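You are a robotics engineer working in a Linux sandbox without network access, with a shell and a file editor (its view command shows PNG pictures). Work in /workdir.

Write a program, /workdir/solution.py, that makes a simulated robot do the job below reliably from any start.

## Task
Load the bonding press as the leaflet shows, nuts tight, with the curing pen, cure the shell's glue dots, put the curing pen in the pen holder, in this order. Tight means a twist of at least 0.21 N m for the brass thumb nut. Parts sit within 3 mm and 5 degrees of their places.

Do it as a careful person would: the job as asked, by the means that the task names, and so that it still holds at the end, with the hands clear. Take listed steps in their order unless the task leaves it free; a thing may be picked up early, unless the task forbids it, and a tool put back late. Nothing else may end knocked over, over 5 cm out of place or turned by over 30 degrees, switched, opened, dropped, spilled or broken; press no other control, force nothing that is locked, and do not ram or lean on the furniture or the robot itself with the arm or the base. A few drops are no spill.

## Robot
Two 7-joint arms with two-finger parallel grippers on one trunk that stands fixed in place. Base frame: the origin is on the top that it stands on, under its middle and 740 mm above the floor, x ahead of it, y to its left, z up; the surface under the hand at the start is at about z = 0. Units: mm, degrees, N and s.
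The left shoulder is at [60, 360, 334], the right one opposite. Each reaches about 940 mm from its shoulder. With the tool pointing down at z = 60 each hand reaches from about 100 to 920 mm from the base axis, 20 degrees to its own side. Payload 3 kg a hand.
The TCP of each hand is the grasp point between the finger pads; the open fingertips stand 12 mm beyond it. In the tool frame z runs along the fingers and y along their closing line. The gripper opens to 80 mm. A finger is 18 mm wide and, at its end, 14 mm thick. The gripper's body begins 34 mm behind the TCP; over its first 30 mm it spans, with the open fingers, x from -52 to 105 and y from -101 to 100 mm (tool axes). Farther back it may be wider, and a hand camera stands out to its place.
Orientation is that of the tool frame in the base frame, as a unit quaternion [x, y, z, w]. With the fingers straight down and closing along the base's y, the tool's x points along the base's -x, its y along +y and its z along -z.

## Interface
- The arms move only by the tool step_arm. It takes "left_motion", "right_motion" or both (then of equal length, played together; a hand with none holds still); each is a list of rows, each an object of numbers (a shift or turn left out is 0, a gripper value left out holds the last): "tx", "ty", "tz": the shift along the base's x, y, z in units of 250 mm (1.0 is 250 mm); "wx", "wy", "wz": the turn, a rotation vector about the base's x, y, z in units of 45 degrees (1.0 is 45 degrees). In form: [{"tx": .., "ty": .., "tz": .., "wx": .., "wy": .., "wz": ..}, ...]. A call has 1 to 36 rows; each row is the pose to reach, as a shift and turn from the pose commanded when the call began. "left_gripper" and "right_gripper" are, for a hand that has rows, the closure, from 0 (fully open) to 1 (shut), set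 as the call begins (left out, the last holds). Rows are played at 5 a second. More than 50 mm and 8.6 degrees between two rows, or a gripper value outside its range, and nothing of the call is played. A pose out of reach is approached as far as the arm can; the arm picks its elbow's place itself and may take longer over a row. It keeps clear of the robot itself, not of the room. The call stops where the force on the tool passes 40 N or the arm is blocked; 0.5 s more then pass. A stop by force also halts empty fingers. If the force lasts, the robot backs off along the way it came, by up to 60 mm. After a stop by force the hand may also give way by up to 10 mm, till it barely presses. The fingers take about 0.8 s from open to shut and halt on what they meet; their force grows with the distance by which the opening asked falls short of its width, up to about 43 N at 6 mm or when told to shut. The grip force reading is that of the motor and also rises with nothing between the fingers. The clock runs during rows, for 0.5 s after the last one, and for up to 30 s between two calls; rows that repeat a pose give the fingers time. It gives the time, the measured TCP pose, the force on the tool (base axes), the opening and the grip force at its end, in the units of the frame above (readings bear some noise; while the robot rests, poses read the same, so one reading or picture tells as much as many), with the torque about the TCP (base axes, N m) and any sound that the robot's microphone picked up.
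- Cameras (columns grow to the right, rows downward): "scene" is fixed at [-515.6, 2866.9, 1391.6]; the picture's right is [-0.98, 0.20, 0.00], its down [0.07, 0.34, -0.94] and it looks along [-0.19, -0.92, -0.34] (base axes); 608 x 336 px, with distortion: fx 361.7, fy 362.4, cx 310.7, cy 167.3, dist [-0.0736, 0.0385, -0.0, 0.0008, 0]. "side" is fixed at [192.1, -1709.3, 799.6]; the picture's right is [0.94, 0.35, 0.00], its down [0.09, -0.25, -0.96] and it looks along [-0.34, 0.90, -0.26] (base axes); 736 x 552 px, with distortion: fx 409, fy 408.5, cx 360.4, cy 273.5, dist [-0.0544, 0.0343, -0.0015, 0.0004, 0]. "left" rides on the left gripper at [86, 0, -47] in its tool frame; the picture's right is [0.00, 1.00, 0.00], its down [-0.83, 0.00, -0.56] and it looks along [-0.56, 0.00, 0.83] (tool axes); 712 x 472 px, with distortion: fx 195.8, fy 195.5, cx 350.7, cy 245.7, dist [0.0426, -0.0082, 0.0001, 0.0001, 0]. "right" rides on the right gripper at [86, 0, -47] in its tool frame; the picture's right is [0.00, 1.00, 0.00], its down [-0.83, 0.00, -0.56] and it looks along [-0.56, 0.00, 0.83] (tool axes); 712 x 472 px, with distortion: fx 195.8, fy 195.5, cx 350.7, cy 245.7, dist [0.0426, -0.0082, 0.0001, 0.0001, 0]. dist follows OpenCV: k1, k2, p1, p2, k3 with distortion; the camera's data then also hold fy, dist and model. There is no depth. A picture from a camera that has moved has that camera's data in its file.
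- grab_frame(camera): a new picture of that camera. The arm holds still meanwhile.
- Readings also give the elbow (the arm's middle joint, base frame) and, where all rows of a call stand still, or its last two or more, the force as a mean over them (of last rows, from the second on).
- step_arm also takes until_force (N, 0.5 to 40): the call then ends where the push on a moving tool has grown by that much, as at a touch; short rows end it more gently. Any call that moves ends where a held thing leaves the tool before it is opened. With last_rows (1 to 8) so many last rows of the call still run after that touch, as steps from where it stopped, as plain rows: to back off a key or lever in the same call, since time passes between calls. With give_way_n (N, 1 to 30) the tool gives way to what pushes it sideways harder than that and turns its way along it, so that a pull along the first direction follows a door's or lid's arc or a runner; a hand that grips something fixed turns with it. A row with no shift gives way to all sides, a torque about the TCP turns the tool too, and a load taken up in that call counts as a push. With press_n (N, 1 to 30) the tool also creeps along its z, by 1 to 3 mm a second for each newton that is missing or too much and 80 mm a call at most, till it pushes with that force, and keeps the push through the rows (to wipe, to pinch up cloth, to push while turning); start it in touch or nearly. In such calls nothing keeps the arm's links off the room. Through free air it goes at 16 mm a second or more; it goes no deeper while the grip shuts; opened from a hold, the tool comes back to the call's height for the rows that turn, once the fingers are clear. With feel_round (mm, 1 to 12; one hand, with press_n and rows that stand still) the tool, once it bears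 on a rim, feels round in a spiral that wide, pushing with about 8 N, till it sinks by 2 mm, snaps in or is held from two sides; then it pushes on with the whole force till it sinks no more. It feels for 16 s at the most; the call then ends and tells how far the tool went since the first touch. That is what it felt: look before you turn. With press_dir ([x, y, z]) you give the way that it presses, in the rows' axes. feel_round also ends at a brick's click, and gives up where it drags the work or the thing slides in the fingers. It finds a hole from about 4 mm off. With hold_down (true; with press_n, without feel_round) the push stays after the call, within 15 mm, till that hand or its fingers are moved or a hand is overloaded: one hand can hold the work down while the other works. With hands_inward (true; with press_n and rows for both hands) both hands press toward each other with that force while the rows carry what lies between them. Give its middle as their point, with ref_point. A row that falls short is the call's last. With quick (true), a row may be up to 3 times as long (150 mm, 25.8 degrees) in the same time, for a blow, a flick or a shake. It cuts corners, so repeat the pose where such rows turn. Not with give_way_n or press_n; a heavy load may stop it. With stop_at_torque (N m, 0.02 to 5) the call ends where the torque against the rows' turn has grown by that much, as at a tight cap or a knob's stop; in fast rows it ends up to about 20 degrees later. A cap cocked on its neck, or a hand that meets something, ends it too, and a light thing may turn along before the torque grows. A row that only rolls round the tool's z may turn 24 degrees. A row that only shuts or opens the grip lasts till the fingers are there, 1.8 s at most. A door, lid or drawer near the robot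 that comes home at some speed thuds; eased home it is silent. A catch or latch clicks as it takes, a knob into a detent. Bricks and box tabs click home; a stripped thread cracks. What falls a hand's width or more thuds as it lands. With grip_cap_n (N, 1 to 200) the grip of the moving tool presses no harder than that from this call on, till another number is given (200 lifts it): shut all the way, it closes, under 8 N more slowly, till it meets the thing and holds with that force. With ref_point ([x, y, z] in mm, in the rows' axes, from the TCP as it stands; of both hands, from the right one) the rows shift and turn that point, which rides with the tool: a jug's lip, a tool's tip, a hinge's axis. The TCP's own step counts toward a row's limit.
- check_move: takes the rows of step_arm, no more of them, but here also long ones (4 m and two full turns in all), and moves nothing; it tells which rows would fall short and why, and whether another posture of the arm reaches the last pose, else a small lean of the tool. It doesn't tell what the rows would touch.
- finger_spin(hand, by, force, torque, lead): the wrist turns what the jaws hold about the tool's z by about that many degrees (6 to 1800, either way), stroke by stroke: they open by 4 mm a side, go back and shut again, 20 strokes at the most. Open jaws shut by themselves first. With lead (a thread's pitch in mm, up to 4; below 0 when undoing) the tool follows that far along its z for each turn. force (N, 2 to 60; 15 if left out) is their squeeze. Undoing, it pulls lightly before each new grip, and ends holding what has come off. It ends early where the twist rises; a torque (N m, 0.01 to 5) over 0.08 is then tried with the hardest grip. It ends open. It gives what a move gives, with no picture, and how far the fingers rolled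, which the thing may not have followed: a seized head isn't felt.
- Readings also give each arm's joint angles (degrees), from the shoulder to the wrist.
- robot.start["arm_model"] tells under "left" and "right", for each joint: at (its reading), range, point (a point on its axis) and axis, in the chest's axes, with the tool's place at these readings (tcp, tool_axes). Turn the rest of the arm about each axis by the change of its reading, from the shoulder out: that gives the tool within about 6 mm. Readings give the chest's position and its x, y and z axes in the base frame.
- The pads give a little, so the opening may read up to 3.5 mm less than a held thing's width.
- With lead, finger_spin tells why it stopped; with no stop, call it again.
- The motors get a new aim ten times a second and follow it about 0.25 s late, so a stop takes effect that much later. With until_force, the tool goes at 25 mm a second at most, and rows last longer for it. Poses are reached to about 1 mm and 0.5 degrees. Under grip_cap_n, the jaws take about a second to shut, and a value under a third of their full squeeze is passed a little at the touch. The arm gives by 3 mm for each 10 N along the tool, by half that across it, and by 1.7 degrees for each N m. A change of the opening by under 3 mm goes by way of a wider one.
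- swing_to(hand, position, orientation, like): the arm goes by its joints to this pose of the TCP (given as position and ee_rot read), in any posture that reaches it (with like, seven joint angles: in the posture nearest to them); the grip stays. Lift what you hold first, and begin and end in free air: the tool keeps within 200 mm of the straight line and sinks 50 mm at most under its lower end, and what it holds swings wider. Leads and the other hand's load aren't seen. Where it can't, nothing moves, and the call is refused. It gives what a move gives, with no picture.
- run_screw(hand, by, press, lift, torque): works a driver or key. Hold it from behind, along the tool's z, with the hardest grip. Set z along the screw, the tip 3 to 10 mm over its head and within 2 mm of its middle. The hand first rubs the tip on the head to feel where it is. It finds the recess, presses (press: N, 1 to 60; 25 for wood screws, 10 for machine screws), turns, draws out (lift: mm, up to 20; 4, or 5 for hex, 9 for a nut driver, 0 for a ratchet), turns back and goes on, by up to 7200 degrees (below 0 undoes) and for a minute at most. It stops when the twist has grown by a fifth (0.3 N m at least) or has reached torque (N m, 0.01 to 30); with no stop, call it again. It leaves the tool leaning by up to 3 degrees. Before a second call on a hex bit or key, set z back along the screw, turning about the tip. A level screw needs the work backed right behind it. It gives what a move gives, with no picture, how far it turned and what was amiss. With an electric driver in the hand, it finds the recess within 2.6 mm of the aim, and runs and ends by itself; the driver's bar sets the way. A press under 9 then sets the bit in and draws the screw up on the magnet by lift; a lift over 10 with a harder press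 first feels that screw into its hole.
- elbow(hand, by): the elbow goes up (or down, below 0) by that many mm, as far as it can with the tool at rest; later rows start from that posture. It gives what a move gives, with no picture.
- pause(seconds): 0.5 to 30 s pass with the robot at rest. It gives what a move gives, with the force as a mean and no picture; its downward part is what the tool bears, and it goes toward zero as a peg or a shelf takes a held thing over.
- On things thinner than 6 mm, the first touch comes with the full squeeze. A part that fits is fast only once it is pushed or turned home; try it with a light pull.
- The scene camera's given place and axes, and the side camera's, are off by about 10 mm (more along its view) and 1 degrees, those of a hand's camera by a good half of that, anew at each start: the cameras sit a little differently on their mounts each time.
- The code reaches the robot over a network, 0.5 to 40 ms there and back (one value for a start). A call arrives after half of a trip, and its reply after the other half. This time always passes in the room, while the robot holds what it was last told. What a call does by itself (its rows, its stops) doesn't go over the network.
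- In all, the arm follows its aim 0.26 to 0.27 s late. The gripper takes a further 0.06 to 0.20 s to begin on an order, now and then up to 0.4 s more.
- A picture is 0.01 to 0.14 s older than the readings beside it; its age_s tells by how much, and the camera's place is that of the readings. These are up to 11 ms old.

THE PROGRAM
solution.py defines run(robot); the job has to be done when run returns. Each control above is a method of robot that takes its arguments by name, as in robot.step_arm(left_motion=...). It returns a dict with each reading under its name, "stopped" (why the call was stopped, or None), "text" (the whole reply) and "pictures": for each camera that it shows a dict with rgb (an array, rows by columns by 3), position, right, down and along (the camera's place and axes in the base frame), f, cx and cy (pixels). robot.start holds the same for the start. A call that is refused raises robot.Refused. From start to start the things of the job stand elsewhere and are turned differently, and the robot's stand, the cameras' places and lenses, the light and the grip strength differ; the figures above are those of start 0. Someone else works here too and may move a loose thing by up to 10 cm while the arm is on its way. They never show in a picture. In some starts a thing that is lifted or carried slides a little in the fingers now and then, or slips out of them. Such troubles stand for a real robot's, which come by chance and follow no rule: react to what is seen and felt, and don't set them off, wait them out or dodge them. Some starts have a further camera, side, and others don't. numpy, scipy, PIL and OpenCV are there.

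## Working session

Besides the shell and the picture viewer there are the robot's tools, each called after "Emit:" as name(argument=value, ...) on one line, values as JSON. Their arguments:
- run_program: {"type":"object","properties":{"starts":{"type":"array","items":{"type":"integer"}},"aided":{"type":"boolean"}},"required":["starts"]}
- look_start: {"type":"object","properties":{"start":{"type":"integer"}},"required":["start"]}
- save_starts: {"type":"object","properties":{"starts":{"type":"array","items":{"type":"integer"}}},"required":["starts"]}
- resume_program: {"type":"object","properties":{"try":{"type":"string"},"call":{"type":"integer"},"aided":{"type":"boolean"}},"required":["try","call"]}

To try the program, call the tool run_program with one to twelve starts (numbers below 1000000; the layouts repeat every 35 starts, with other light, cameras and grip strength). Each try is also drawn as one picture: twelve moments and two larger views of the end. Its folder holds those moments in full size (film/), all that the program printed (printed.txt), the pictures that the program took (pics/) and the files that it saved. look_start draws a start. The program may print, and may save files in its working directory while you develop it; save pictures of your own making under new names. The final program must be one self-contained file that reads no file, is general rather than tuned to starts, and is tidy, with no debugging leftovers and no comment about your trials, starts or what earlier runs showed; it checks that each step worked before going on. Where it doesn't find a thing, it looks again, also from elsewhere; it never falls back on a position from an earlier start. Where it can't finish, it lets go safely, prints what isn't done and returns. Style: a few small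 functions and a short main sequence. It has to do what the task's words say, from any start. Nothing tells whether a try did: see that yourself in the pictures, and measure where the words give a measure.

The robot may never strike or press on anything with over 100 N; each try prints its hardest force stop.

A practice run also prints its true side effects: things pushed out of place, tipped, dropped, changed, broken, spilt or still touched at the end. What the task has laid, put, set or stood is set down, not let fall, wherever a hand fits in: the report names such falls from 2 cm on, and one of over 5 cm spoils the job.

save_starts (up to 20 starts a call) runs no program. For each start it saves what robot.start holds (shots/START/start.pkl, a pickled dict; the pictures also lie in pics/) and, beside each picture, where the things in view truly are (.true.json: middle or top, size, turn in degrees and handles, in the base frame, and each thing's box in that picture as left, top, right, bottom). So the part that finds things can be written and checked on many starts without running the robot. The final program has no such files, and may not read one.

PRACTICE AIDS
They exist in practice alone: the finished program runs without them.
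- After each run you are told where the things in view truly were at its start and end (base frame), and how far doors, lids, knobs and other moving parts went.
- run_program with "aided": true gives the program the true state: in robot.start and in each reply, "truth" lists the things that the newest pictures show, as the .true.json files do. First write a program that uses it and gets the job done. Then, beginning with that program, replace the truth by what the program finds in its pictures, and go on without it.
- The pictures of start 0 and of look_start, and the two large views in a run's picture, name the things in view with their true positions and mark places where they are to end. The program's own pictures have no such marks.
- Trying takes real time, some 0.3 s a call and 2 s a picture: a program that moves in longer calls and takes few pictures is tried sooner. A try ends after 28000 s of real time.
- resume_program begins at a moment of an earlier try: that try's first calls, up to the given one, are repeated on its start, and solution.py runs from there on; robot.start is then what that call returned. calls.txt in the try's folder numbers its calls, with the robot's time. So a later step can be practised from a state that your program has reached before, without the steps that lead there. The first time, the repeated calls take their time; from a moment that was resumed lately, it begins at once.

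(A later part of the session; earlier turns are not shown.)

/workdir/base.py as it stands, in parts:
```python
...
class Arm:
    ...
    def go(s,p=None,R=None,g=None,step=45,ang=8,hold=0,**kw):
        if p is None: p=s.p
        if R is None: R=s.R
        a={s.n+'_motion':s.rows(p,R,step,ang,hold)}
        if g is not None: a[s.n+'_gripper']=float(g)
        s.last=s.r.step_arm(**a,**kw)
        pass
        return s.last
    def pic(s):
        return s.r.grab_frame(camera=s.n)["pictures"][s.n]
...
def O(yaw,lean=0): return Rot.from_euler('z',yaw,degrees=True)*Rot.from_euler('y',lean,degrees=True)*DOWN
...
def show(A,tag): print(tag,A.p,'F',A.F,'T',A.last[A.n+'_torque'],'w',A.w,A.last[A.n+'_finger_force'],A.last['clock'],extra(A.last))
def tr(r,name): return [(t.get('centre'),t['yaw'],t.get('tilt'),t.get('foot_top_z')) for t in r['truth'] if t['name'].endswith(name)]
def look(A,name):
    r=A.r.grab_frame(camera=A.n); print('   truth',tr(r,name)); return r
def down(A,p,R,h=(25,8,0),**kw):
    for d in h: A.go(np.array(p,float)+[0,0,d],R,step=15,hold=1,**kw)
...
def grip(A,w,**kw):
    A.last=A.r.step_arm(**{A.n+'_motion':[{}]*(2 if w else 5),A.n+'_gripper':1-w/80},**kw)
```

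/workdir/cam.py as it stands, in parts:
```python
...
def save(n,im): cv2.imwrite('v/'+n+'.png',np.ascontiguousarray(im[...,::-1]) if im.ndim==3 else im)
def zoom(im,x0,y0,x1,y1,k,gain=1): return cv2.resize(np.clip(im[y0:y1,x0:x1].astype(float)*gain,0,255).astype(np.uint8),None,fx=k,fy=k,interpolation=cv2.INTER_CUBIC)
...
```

```bash
cd /workdir; cat runs/013_start0/printed.txt | cut -c1-500 | grep -v -E '^(left_|right_|chest)' | head -38; grep -n finger_spin runs/013_start0/calls.txt
```

```text
   truth [([450.0, 179.0, 5.0], -180.0, 0, [0.0, 9.0])]
gripped [450.1 178.6  14.3] F [ 0.  -0.1 -0.2] T [-0.01, 0.02, 0.0] w 24.9 42.8 168.4 []
   truth [([450.0, 179.0, 5.0], 179.0, 0, [0.0, 9.0])]
up [451.5 181.8 170.8] F [ 0.5 -0.5 -0.4] T [-0.02, -0.01, -0.01] w 24.9 43.1 170.3 []
   truth [([452.0, 182.0, 161.0], 180.0, 0, [156.0, 166.0])]
above [275.2  49.7  90.7] F [-1.2  0.4 -0.4] T [0.04, 0.01, 0.0] w 24.9 42.5 176.8 []
   truth [([275.0, 50.0, 81.0], 90.0, 0, [76.0, 86.0])]
   truth [([276.0, 50.0, 72.0], 91.0, 0, [67.0, 76.0])]
   truth [([512.0, 328.0, 2.0], -90.0, 0, [0.0, 4.0])]
drag [537.  430.   16.2] F [-0.2 -3.9 10. ] T [-0.09, 0.07, 0.02] w 32.6 0.0 194.3 []
   truth [([518.0, 426.0, 2.0], -90.0, 0, [0.0, 4.0])]
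gripped [516.7 426.6  13.5] F [ 0.  -1.4 -0.3] T [-0.02, 0.03, 0.0] w 57.0 43.1 203.9 []
above [274.9  50.5 102.7] F [-0.1  0.8  0.1] T [0.01, 0.01, 0.01] w 57.0 43.1 211.2 []
   truth [([275.0, 50.0, 91.0], -90.0, 0, [89.0, 94.0])]
   short by 0.29999999999999716
   truth [([274.0, 49.0, 79.0], -90.0, 0, [77.0, 81.0])]
   truth [([358.0, -160.0, 23.0], -83.0, 0, [0.0, 45.0])]
   short by 21.599999999999994
   truth [([276.0, 50.0, 125.0], -90.0, 0, [102.0, 148.0])]
felt [275.7  49.4 126.1] F [ 0.6  1.2 -4.6] T [-0.02, -0.03, 0.01] w 31.9 43.2 242.3 ['the right tool went since the first touch: [-0.1, -0.4, -12.8]', 'stopped in row 5 (right hand): it sank and bears again, or is held from two sides; the commanded pose is now t']
   truth [([276.0, 49.0, 111.0], -90.0, 1, [88.0, 134.0])]
   truth [([275.0, 49.0, 103.0], -90.0, 0, [81.0, 126.0])]
above [274.7 -27.4 130.4] F [ 0.5 -0.1 -0.5] T [-0.01, 0.02, -0.02] w 26.5 43.1 259.4 []
   truth [([274.0, -27.0, 122.0], -169.0, 0, [115.0, 129.0]), ([385.0, 15.0, 7.0], -2.0, 0, [0.0, 14.0])]
touch [275.5 -28.1 122.4] F [ 0.  -0.1 -0.1] T [0.03, 0.03, 0.01] w 26.5 43.2 261.2 ['stopped in row 6 (right hand): the force on the tool changed by as much as was asked; the commanded pose now l']
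   truth [([275.0, -28.0, 113.0], -168.0, 0, [106.0, 120.0]), ([385.0, 15.0, 7.0], -2.0, 0, [0.0, 14.0])]
orce: [0.21, 0.04, -0.08]
stops so far: 2, the hardest at 40 N
fingers rolled: 720.0
strokes: 5
spin [274.6 -27.9 119.1] F [-0.2  0.6 -0.5] T [0.01, 0.03, 0.03] w 41.8 0.0 312.5 ['fingers rolled: 720.0', 'strokes: 5']
['fingers rolled: 720.0', 'strokes: 5'] {'stopped': None, 'clock': 312.5, 'stops so far': '2, the hardest at 40 N', 'fingers rolled': 720.0, 'strokes': 5, 'pictures': {}}
   truth [([275.0, -28.0, 111.0], -166.0, 0, [104.0, 118.0]), ([385.0, 15.0, 7.0], -2.0, 0, [0.0, 14.0])]

spin [274.8 -27.9 116.1] F [ 0.6 -0.7 -0.5] T [-0.02, 0.0, 0.01] w 41.8 0.1 365.4 ['fingers rolled: 720.0', 'strokes: 5']
['fingers rolled: 720.0', 'strokes: 5'] {'stopped': None, 'clock': 365.4, 'stops so far': '2, the hardest at 40 N', 'fingers rolled': 720.0, 'strokes': 5, 'pictures': {}}
   truth [([275.0, -28.0, 108.0], -167.0, 0, [101.0, 115.0]), ([385.0, 15.0, 7.0], -2.0, 0, [0.0, 14.0])]

196:196 312.5 s finger_spin
198:198 365.4 s finger_spin
200:200 417.9 s finger_spin
202:202 470.4 s finger_spin
204:204 520.4 s finger_spin
```

```bash
cd /workdir; 
cat base.py > solution.py; cat >> solution.py <<'E'
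C=np.array([275,50,64.])
def run(robot):
    A=Arm(robot,'right'); name='nut'; log=[]
    def spin(by,**kw):
        A.last=robot.finger_spin(hand='right',by=by,lead=1.25,**kw); show(A,'spin'); r=look(A,'nut'); print(tr(r,'plate'))
    spin(400); z1=A.p[2]
    A.go(A.p+[0,0,80],O(0)); c=(385,15); R=O(180); A.go([385,15,200],O(90)); A.go([c[0],c[1],190],R,g=.4); down(A,[c[0],c[1],16],R); show(A,'at'); grip(A,0); zt=A.p[2]; A.go([c[0],c[1],190],R)
    R=O(90); t=np.array([C[0],C[1]+78,111+zt]); A.go([t[0],t[1],190],R); down(A,t+[0,0,3],R); show(A,'above'); look(A,name)
    A.go(t-[0,0,8],R,step=2,until_force=4); show(A,'touch'); look(A,name)
    spin(1800); spin(900,torque=.3); z2=A.p[2]
    for y,z in ((-78,z1),(78,z2)):
        A.go(A.p+[0,0,60],R); A.go([C[0],C[1]+y,180],R); down(A,[C[0],C[1]+y,z],R); spin(360,torque=.3)
    A.go(A.p+[0,0,100],R,g=0)
    def views(tag):
        for k,p in enumerate(([C[0]+80,C[1],200],[C[0]+99,C[1]+45,150])):
            A.go(p,O(0),hold=2); log.append((tag+str(k),A.pic()))
    views('before')
    R=O(0); A.go([390,-320,220],R,g=.5); down(A,[390,-320,118],R); grip(A,0); show(A,'pen'); A.go([390,-320,260],R,step=20); look(A,'pen'); log.append(('pen',A.pic()))
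    A.go([C[0],C[1]-45,260],R)
    for k,(a,b) in enumerate(((-19,-45),(19,-45),(19,45),(-19,45))):
        t=np.array([C[0]+a,C[1]+b,109+112]); A.go(t+[0,0,30],R); down(A,t,R,h=(0,0)); show(A,'cure'); look(A,'pen'); log.append(('cure%d'%k,A.pic())); A.last=robot.pause(seconds=3.5);  A.go(t+[0,0,30],R)
    A.go([390,-320,260],R); down(A,[390,-320,190],R); log.append(('pen2',A.pic())); A.go([390,-320,112],R,step=4,until_force=4); show(A,'back'); grip(A,40); A.go([390,-320,220],R); look(A,'pen')
    views('after')
    pickle.dump(log,open('log.pkl','wb'))
E
```

```text
(no output)
```

Emit:
resume_program(try="runs/013_start0", call=198, aided=true)

```text
start 0: the program ran to its end; ended at 708 s after 90 calls; force stops 1, the hardest at 40 N; side effects: none; picture: runs/014_start0/film.png
truly, at the start (base frame, mm): locating pin middle [364.0, 172.0, 16.0], turned -74.0 degrees; locating pin middle [388.0, 208.0, 16.0], turned 126.0 degrees; locating pin middle [316.0, 431.0, 16.0], turned 7.0 degrees; grey cover shell middle [578.0, 338.0, 7.0], turned 129.0 degrees; green display middle [414.0, 86.0, 5.0], turned 92.0 degrees; cover glass middle [496.0, 326.0, 16.0], turned -93.0 degrees; black pressure plate middle [358.0, -160.0, 23.0], turned -83.0 degrees; brass thumb nut middle [442.0, -109.0, 7.0], turned 150.0 degrees; brass thumb nut middle [385.0, 15.0, 7.0], turned -2.0 degrees; curing pen middle [390.0, -320.0, 67.0], turned -90.0 degrees; pen holder top [390.0, -320.0, 6.0], turned -90.0 degrees; leaflet middle [637.0, 29.0, 133.0], turned -96.0 degrees
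truly, at the end (base frame, mm): locating pin middle [313.0, 14.0, 70.0], turned -135.0 degrees; locating pin middle [238.0, 86.0, 70.0], turned -164.0 degrees; locating pin middle [238.0, 14.0, 70.0], turned -2.0 degrees; locating pin middle [316.0, 86.0, 74.0], turned 16.0 degrees; grey cover shell middle [274.0, 50.0, 71.0], turned 90.0 degrees; green display middle [275.0, 46.0, 76.0], turned 92.0 degrees; cover glass middle [278.0, 51.0, 82.0], turned -90.0 degrees; black pressure plate middle [276.0, 48.0, 113.0], turned -90.0 degrees; brass thumb nut middle [275.0, -28.0, 106.0], turned 155.0 degrees; brass thumb nut middle [274.0, 127.0, 125.0], turned 135.0 degrees; curing pen middle [391.0, -321.0, 67.0], turned -90.0 degrees; pen holder top [390.0, -320.0, 6.0], turned -90.0 degrees; leaflet middle [637.0, 29.0, 133.0], turned -96.0 degrees
.0, 128.0, 122.0], -104.0, 0, [115.0, 129.0])]
touch [274.8 128.2 131.1] F [-0.6 -0.5  2.2] T [0.01, -0.01, 0.05] w 26.3 43.1 433.7 ['stopped in row 3 (right hand): the force on the tool changed by as much as was asked; the commanded pose now l']
   truth [([275.0, -28.0, 107.0], 153.0, 0, [100.0, 114.0]), ([275.0, 128.0, 122.0], -104.0, 0, [115.0, 129.0])]
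spin [274.7 128.8 133.2] F [ 1.3 -0.2 -0.7] T [-0.01, -0.02, 0.02] w 41.8 0.1 498.4 ['fingers rolled: 1020.0', 'strokes: 7']
   truth [([275.0, -28.0, 107.0], 153.0, 0, [100.0, 114.0]), ([275.0, 127.0, 122.0], -47.0, 6, [113.0, 131.0])]
[([276.0, 49.0, 112.0], -90.0, 6, [80.0, 143.0])]
spin [271.5 128.4 138.6] F [-0.3 -0.9  0. ] T [0.01, 0.01, -0.02] w 42.8 0.0 563.8 ['fingers rolled: 900.0', 'strokes: 6']
   truth [([275.0, -28.0, 107.0], 153.0, 0, [100.0, 114.0]), ([270.0, 128.0, 122.0], 132.0, 6, [113.0, 131.0])]
[([276.0, 49.0, 112.0], -90.0, 6, [80.0, 143.0])]
spin [274.8 -27.7 119.4] F [ 0.6  0.1 -0.6] T [0.02, 0.01, -0.05] w 42.3 0.0 603.3 ['fingers rolled: 360.0', 'strokes: 4']
   truth [([275.0, -28.0, 106.0], 155.0, 0, [99.0, 113.0]), ([270.0, 127.0, 125.0], 132.0, 7, [116.0, 135.0])]
[([276.0, 48.0, 112.0], -90.0, 7, [78.0, 147.0])]
spin [273.2 127.7 142.6] F [-0.7 -0.2 -0.7] T [0.0, -0.03, -0.01] w 41.6 0.1 639.7 ['fingers rolled: 360.0', 'strokes: 4']
   truth [([275.0, -28.0, 106.0], 155.0, 0, [99.0, 113.0]), ([274.0, 127.0, 125.0], 135.0, 7, [116.0, 135.0])]
[([276.0, 48.0, 113.0], -90.0, 7, [78.0, 147.0])]
pen [ 389.8 -320.8  116.8] F [-0.4  0.8 -0.4] T [-0.01, 0.0, 0.01] w 17.3 43.0 654.7 []
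   truth [([390.0, -319.0, 211.0], -91.0, 0, [150.0, 272.0])]
cure [256.5   5.1 221.1] F [ 0.4 -0.7  0.2] T [-0.03, -0.01, -0.01] w 17.3 43.0 662.0 []
   truth [([257.0, 5.0, 171.0], -91.0, 0, [110.0, 232.0])]
cure [294.5   4.1 220. ] F [ 0.  -0.3 -0.7] T [-0.01, 0.03, 0.01] w 17.3 43.1 670.1 []
   truth [([295.0, 4.0, 170.0], -91.0, 0, [109.0, 231.0])]
cure [293.9  95.3 225. ] F [-0.2 -1.4 14.6] T [-0.24, 0.15, 0.04] w 17.3 43.7 678.1 []
   truth [([294.0, 95.0, 175.0], -91.0, 0, [114.0, 236.0])]
cure [256.4  94.2 221.3] F [ 0.4 -2.9  1.6] T [-0.38, -0.03, -0.02] w 17.3 42.6 685.7 []
   truth [([257.0, 94.0, 172.0], -91.0, 1, [111.0, 233.0])]
back [ 390.8 -320.2  116.8] F [-0.1 -1.4  0.7] T [0.02, 0.02, 0.04] w 17.3 42.7 701.2 ['stopped in row 20 (right hand): the force on the tool changed by as much as was asked; the commanded pose now ']
   truth [([391.0, -321.0, 67.0], -90.0, 0, [6.0, 128.0])]
```

```bash
cd /workdir; cat runs/014_start0/printed.txt | cut -c1-230 | head -20; python3 - <<'E'
from cam import *
d=dict((t,p['rgb']) for t,p in pickle.load(open('runs/014_start0/log.pkl','rb')))
a=np.hstack([zoom(d[t],230,40,470,200,3,1.5) for t in ('before0','after0')])
b=np.hstack([zoom(d[t],230,40,470,200,3,1.5) for t in ('before1','after1')])
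c=np.hstack([zoom(d[t],270,130,430,400,3,1.3) for t in ('pen','cure1','pen2')])
save('a',np.vstack([a,b,c]))
E
```

```text
spin [275.  -27.7 121.2] F [-0.4  0.9  0.3] T [-0.02, -0.01, 0.01] w 41.5 0.1 408.0 ['fingers rolled: 400.0', 'strokes: 4']
   truth [([275.0, -28.0, 107.0], 153.0, 0, [100.0, 114.0]), ([385.0, 15.0, 7.0], -2.0, 0, [0.0, 14.0])]
[([276.0, 49.0, 112.0], -90.0, 6, [80.0, 143.0])]
at [385.1  14.7  15.7] F [-0.5 -0.3 -0.4] T [-0.02, -0.04, 0.0] w 47.6 0.0 422.9 []
above [274.8 128.  130.9] F [ 1.  -1.6  4.6] T [0.04, -0.01, 0.0] w 26.3 42.8 432.6 []
   truth [([275.0, -28.0, 107.0], 153.0, 0, [100.0, 114.0]), ([275.0, 128.0, 122.0], -104.0, 0, [115.0, 129.0])]
touch [274.8 128.2 131.1] F [-0.6 -0.5  2.2] T [0.01, -0.01, 0.05] w 26.3 43.1 433.7 ['stopped in row 3 (right hand): the force on the tool changed by as much as was asked; the commanded pose now l']
   truth [([275.0, -28.0, 107.0], 153.0, 0, [100.0, 114.0]), ([275.0, 128.0, 122.0], -104.0, 0, [115.0, 129.0])]
spin [274.7 128.8 133.2] F [ 1.3 -0.2 -0.7] T [-0.01, -0.02, 0.02] w 41.8 0.1 498.4 ['fingers rolled: 1020.0', 'strokes: 7']
   truth [([275.0, -28.0, 107.0], 153.0, 0, [100.0, 114.0]), ([275.0, 127.0, 122.0], -47.0, 6, [113.0, 131.0])]
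[([276.0, 49.0, 112.0], -90.0, 6, [80.0, 143.0])]
spin [271.5 128.4 138.6] F [-0.3 -0.9  0. ] T [0.01, 0.01, -0.02] w 42.8 0.0 563.8 ['fingers rolled: 900.0', 'strokes: 6']
   truth [([275.0, -28.0, 107.0], 153.0, 0, [100.0, 114.0]), ([270.0, 128.0, 122.0], 132.0, 6, [113.0, 131.0])]
[([276.0, 49.0, 112.0], -90.0, 6, [80.0, 143.0])]
spin [274.8 -27.7 119.4] F [ 0.6  0.1 -0.6] T [0.02, 0.01, -0.05] w 42.3 0.0 603.3 ['fingers rolled: 360.0', 'strokes: 4']
   truth [([275.0, -28.0, 106.0], 155.0, 0, [99.0, 113.0]), ([270.0, 127.0, 125.0], 132.0, 7, [116.0, 135.0])]
[([276.0, 48.0, 112.0], -90.0, 7, [78.0, 147.0])]
spin [273.2 127.7 142.6] F [-0.7 -0.2 -0.7] T [0.0, -0.03, -0.01] w 41.6 0.1 639.7 ['fingers rolled: 360.0', 'strokes: 4']
   truth [([275.0, -28.0, 106.0], 155.0, 0, [99.0, 113.0]), ([274.0, 127.0, 125.0], 135.0, 7, [116.0, 135.0])]
[([276.0, 48.0, 113.0], -90.0, 7, [78.0, 147.0])]
```

View /workdir/v/a.png

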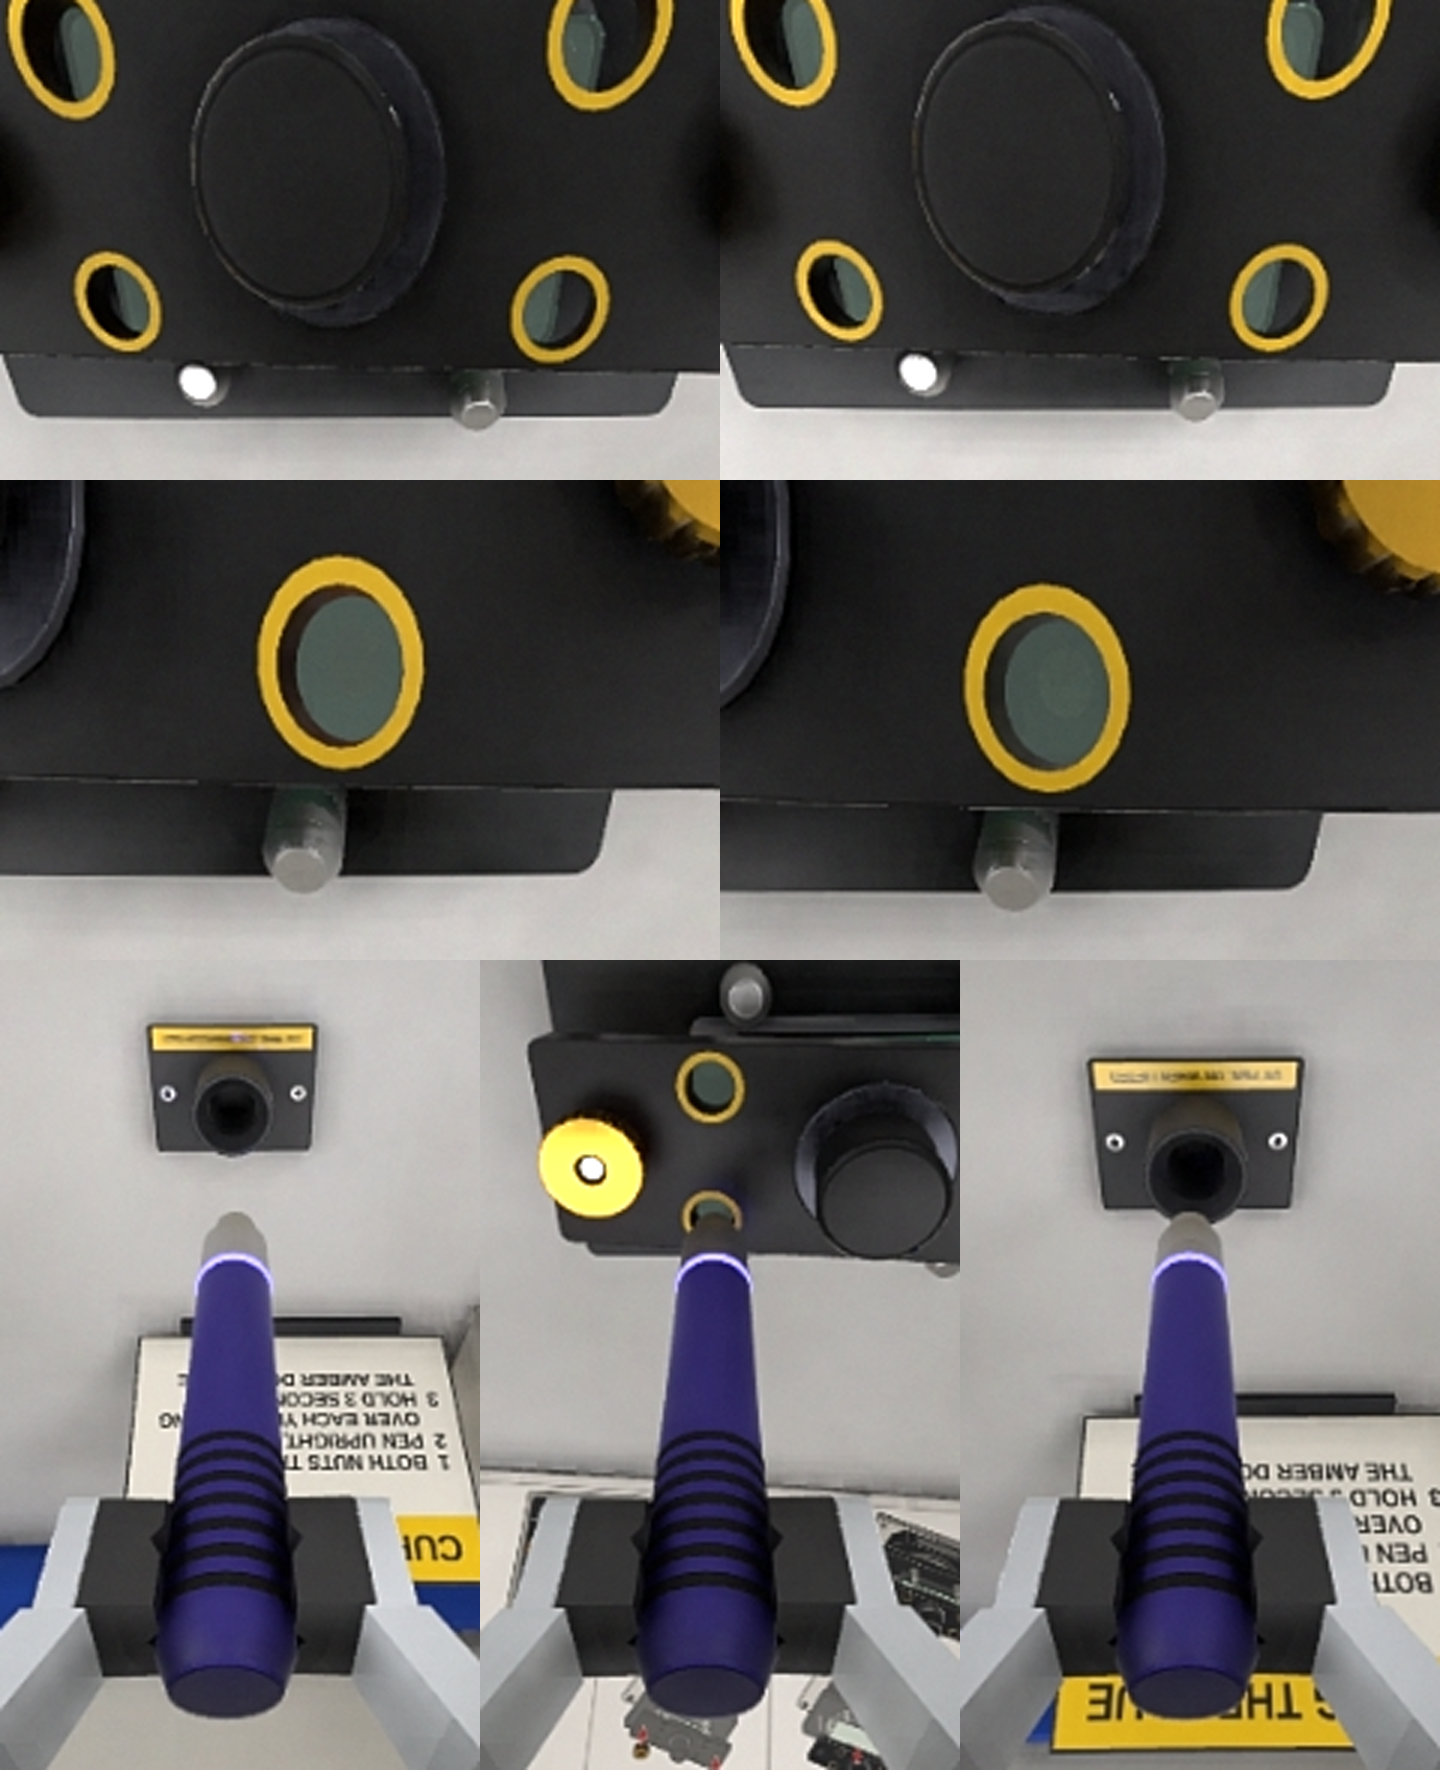

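```bash
cd /workdir; ls; cat base.py; cat cam.py; cat ba1.py; cat ba2.py; cat mont.py
```

```text
V0.pkl
ba0.py
ba1.py
ba2.py
base.py
cam.py
corr_r0.npy
mont.py
pics
runs
shots
solution.py
start0
tab.py
up.py
v
import numpy as np, cv2, pickle
from scipy.spatial.transform import Rotation as Rot
DOWN = Rot.from_quat([0,1,0,0])
class Arm:
    def __init__(s, robot, name):
        s.r=robot; s.n=name; s.last=robot.start
    @property
    def p(s): return np.array(s.last[s.n+'_position'],float)
    @property
    def R(s): return Rot.from_quat(s.last[s.n+'_ee_rot'])
    @property
    def F(s): return np.array(s.last[s.n+'_wrist_force'],float)
    @property
    def w(s): return s.last[s.n+'_grip_width']
    def rows(s,p,R,step=45,ang=8,hold=0):
        d=np.array(p,float)-s.p; w=(R*s.R.inv()).as_rotvec(degrees=True)
        n=max(1,int(np.ceil(max(np.linalg.norm(d)/step,np.linalg.norm(w)/ang))))
        n=min(n,36-hold)
        return [dict(zip(['tx','ty','tz','wx','wy','wz'],map(float,[*(d*min(k,n)/n/250),*(w*min(k,n)/n/45)]))) for k in range(1,n+1+hold)]
    def go(s,p=None,R=None,g=None,step=45,ang=8,hold=0,**kw):
        if p is None: p=s.p
        if R is None: R=s.R
        a={s.n+'_motion':s.rows(p,R,step,ang,hold)}
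        if g is not None: a[s.n+'_gripper']=float(g)
        s.last=s.r.step_arm(**a,**kw)
        pass
        return s.last
    def pic(s):
        return s.r.grab_frame(camera=s.n)["pictures"][s.n]
np.set_printoptions(precision=2,suppress=True,linewidth=150)
def O(yaw,lean=0): return Rot.from_euler('z',yaw,degrees=True)*Rot.from_euler('y',lean,degrees=True)*DOWN
def extra(r): return [l[:110] for l in r['text'].split('\n') if not l.startswith(('left_','right_','chest','clock','stops so far')) and 'joints allow' not in l]
def show(A,tag): print(tag,A.p,'F',A.F,'T',A.last[A.n+'_torque'],'w',A.w,A.last[A.n+'_finger_force'],A.last['clock'],extra(A.last))
def tr(r,name): return [(t.get('centre'),t['yaw'],t.get('tilt'),t.get('foot_top_z')) for t in r['truth'] if t['name'].endswith(name)]
def look(A,name):
    r=A.r.grab_frame(camera=A.n); print('   truth',tr(r,name)); return r
def down(A,p,R,h=(25,8,0),**kw):
    for d in h: A.go(np.array(p,float)+[0,0,d],R,step=15,hold=1,**kw)
def press(A,n,rows=5,**kw):
    A.last=A.r.step_arm(**{A.n+'_motion':[{}]*rows},press_n=n,**kw)
def grip(A,w,**kw):
    A.last=A.r.step_arm(**{A.n+'_motion':[{}]*(2 if w else 5),A.n+'_gripper':1-w/80},**kw)
import numpy as np, cv2, pickle
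from scipy.spatial.transform import Rotation as Rot
np.set_printoptions(precision=2,suppress=True,linewidth=150)
class View:
    def __init__(s,p,corr=np.zeros(6)):
        s.p=p; s.rgb=p['rgb']; s.set(corr)
    def set(s,corr):
        p=s.p; R0=np.array([p['right'],p['down'],p['along']]).T
        s.R=R0@Rot.from_rotvec(np.radians(corr[3:6])).as_matrix(); s.t=p['position']+R0@corr[:3]; return s
    def px(s,P):
        p=s.p; c=(np.asarray(P,float)-s.t)@s.R; x=c[...,0]/c[...,2]; y=c[...,1]/c[...,2]
        k1,k2,p1,p2,_=p['dist']; r=x*x+y*y; g=1+k1*r+k2*r*r
        return np.stack([p['cx']+p['f']*(x*g+2*p1*x*y+p2*(r+2*x*x)),p['cy']+p['fy']*(y*g+2*p2*x*y+p1*(r+2*y*y))],-1)
    def ray(s,uv):
        p=s.p; uv=np.asarray(uv,float); a=(uv[...,0]-p['cx'])/p['f']; b=(uv[...,1]-p['cy'])/p['fy']; x,y=a,b
        k1,k2,p1,p2,_=p['dist']
        for _ in range(12):
            r=x*x+y*y; g=1+k1*r+k2*r*r
            x,y=(a-2*p1*x*y-p2*(r+2*x*x))/g,(b-2*p2*x*y-p1*(r+2*y*y))/g
        return np.stack([x,y,np.ones_like(x)],-1)@s.R.T
    def at(s,uv,z):
        d=s.ray(uv); return s.t+d*((z-s.t[2])/d[...,2])[...,None]
    def ortho(s,c,z,hx,hy,res,yaw=0):
        a,b=np.meshgrid(np.arange(-hx,hx+1e-6,res),np.arange(-hy,hy+1e-6,res),indexing='ij')
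        cs,sn=np.cos(np.radians(yaw)),np.sin(np.radians(yaw))
        uv=s.px(np.stack([c[0]+a*cs-b*sn,c[1]+a*sn+b*cs,z+0*a],-1)).astype(np.float32)
        return cv2.remap(s.rgb,uv[...,0],uv[...,1],cv2.INTER_CUBIC)
def save(n,im): cv2.imwrite('v/'+n+'.png',np.ascontiguousarray(im[...,::-1]) if im.ndim==3 else im)
def zoom(im,x0,y0,x1,y1,k,gain=1): return cv2.resize(np.clip(im[y0:y1,x0:x1].astype(float)*gain,0,255).astype(np.uint8),None,fx=k,fy=k,interpolation=cv2.INTER_CUBIC)
def grid(v,c,z,hx,hy,res,yaw=0,gain=1.5,st=10):
    o=np.clip(v.ortho(c,z,hx,hy,res,yaw).astype(float)*gain,0,255).astype(np.uint8).copy()
    for a in np.arange(-(hx//st)*st,hx+1,st):
        for b in np.arange(-(hy//st)*st,hy+1,st):
            cv2.drawMarker(o,(int(round((b+hy)/res)),int(round((a+hx)/res))),(255,0,0) if a==0 or b==0 else (0,255,255),cv2.MARKER_CROSS,5,1)
    return o
def vplane(v,c,u,hu,z0,z1,res,gain=1.5,st=5):
    a,b=np.meshgrid(np.arange(z1,z0-1e-6,-res),np.arange(-hu,hu+1e-6,res),indexing='ij')
    uv=v.px(np.stack([c[0]+b*u[0],c[1]+b*u[1],a],-1)).astype(np.float32)
    o=np.clip(cv2.remap(v.rgb,uv[...,0],uv[...,1],cv2.INTER_CUBIC).astype(float)*gain,0,255).astype(np.uint8)
    for z in np.arange(z0,z1+1,st):
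        for b in np.arange(-(hu//st)*st,hu+1,st):
            cv2.drawMarker(o,(int(round((b+hu)/res)),int(round((z1-z)/res))),(255,0,0) if (z-z0)%20==0 or b==0 else (0,255,255),cv2.MARKER_CROSS,3,1)
    return o
from cam import *
from scipy.optimize import least_squares
from scipy.ndimage import map_coordinates, gaussian_filter
log=pickle.load(open('runs/006_start0/log.pkl','rb'))
log+=pickle.load(open('runs/007_start0/log.pkl','rb'))+pickle.load(open('runs/005_start0/log.pkl','rb'))[19:]
V={t:View(p) for t,p,r in log}
def tri(obs):
    A=np.zeros((3,3));b=np.zeros(3)
    for t,uv in obs:
        d=V[t].ray(uv); d/=np.linalg.norm(d); M=np.eye(3)-np.outer(d,d); A+=M; b+=M@V[t].t
    return np.linalg.solve(A,b)
H=V['a1'].at([(208,76),(355,77),(253,213),(353,213)],60.);print(H)
names=[f'a{i}' for i in range(10)]+['t0','t1','t2','side']
def ringpx(v,c,r0=6.3):
    g=gaussian_filter(v.rgb.astype(float).mean(2),.5); a=np.linspace(0,2*np.pi,36,endpoint=False); u=np.stack([np.cos(a),np.sin(a),0*a],1)
    uv=v.px(c)
    if not(15<uv[0]<697 and 22<uv[1]<290) or (c-v.t)@v.R[:,2]<20: return None
    o=v.ortho(c,c[2],16,16,.25).astype(np.float32).mean(2)
    yy,xx=np.mgrid[-32:33,-32:33]*.25; rr=np.hypot(xx,yy); T=((rr>4.5)&(rr<6.5)).astype(np.float32)
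    m=cv2.matchTemplate(o,T,cv2.TM_CCOEFF_NORMED); i,j=np.unravel_index(m.argmax(),m.shape)
    if m.max()<.5: return None
    c=c+[(i-32)*.25,(j-32)*.25,0]
    rs=np.arange(2,9,.05)
    for _ in range(3):
        uv=v.px(c+u[:,None]*rs[None,:,None]); pr=map_coordinates(g,[uv[...,1],uv[...,0]],order=3); d=np.gradient(pr,axis=1)
        ro=rs[d.argmin(1)]; ri=rs[d.argmax(1)]; rm=(ro+ri)/2
        c=c+2*(u*rm[:,None]).mean(0)
    return v.px(c),np.median(ri),np.median(ro),m.max()
for it in range(3):
  obs=[]
  for t in names:
      for k in range(4):
          r=ringpx(V[t],H[k])
          if r: obs.append((t,k,r[0])); #print(t,k,r)
  print(len(obs),r)
  def res(x):
      for t in names: V[t].set(x[:6])
      return np.concatenate([V[t].px(x[6:18].reshape(4,3)[k])-uv for t,k,uv in obs])
  s=least_squares(res,np.r_[np.zeros(6),H.ravel()],loss='soft_l1',f_scale=.5)
  print(s.x[:6],s.x[6:].reshape(4,3),np.std(s.fun)); print(np.sqrt(np.diag(np.linalg.inv(s.jac.T@s.jac)))*np.std(s.fun))
  e=s.fun.reshape(-1,2)
  #([e[i] for i,o in enumerate(obs) if o[0]==t]).ravel())
  H=s.x[6:].reshape(4,3); print([ringpx(V['a1'],h)[1:] for h in H])
np.save('corr_r0.npy',s.x)

for v in V.values(): v.set(x:=s.x[:6])
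R0=np.array([[0,1,0],[-.828,0,-.561],[-.561,0,.828]]).T; print('tool-frame offset',R0@x[:3])
import pickle; pickle.dump(V,open('V0.pkl','wb'))
exec(open('ba0.py').read().split("for it in range")[0])
V=pickle.load(open('V0.pkl','rb'))
log=pickle.load(open('runs/005_start0/log.pkl','rb'))[:19]
for t,p,r in log: V[t]=View(p)
H=np.load('corr_r0.npy')[6:].reshape(4,3)
names=['hi','p1','p2','p3','p4','p5','p6','p7']; x=np.zeros(6)
for it in range(3):
    obs=[(t,k,r[0]) for t in names for k in range(4) if (r:=ringpx(V[t],H[k]))]
    def res(x):
        for t in names: V[t].set(x)
        return np.concatenate([V[t].px(H[k])-uv for t,k,uv in obs])
    s=least_squares(res,x,loss='soft_l1',f_scale=.5); x=s.x; print(len(obs),x,np.std(s.fun))
for t in names+['s0','s1','s2','glass','glass2','shell','pin','rack']: V[t].set(x)
pickle.dump(V,open('V0.pkl','wb'))
import sys,glob,cv2,numpy as np
# mont.py run idx... (index into sorted non-start pics or call numbers)
run=glob.glob(f'runs/{sys.argv[1]}_*')[0]
fs=sorted(f for f in glob.glob(run+'/pics/*.png'))
if len(sys.argv)==2: print([f.split('/')[-1][:-4] for f in fs]); sys.exit()
ims=[]
for a in sys.argv[2:]:
    f=[f for f in fs if int(f.split('/')[-1].split('_')[0])==int(a)][0]; im=cv2.imread(f)[:420,96:616].copy(); cv2.putText(im,a,(2,14),0,.5,(0,0,255),1); ims.append(im)
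while len(ims)%3 and len(ims)>3: ims.append(ims[0]*0)
cv2.imwrite('v/a.png',np.vstack([np.hstack(ims[i:i+3]) for i in range(0,len(ims),3)]))
```

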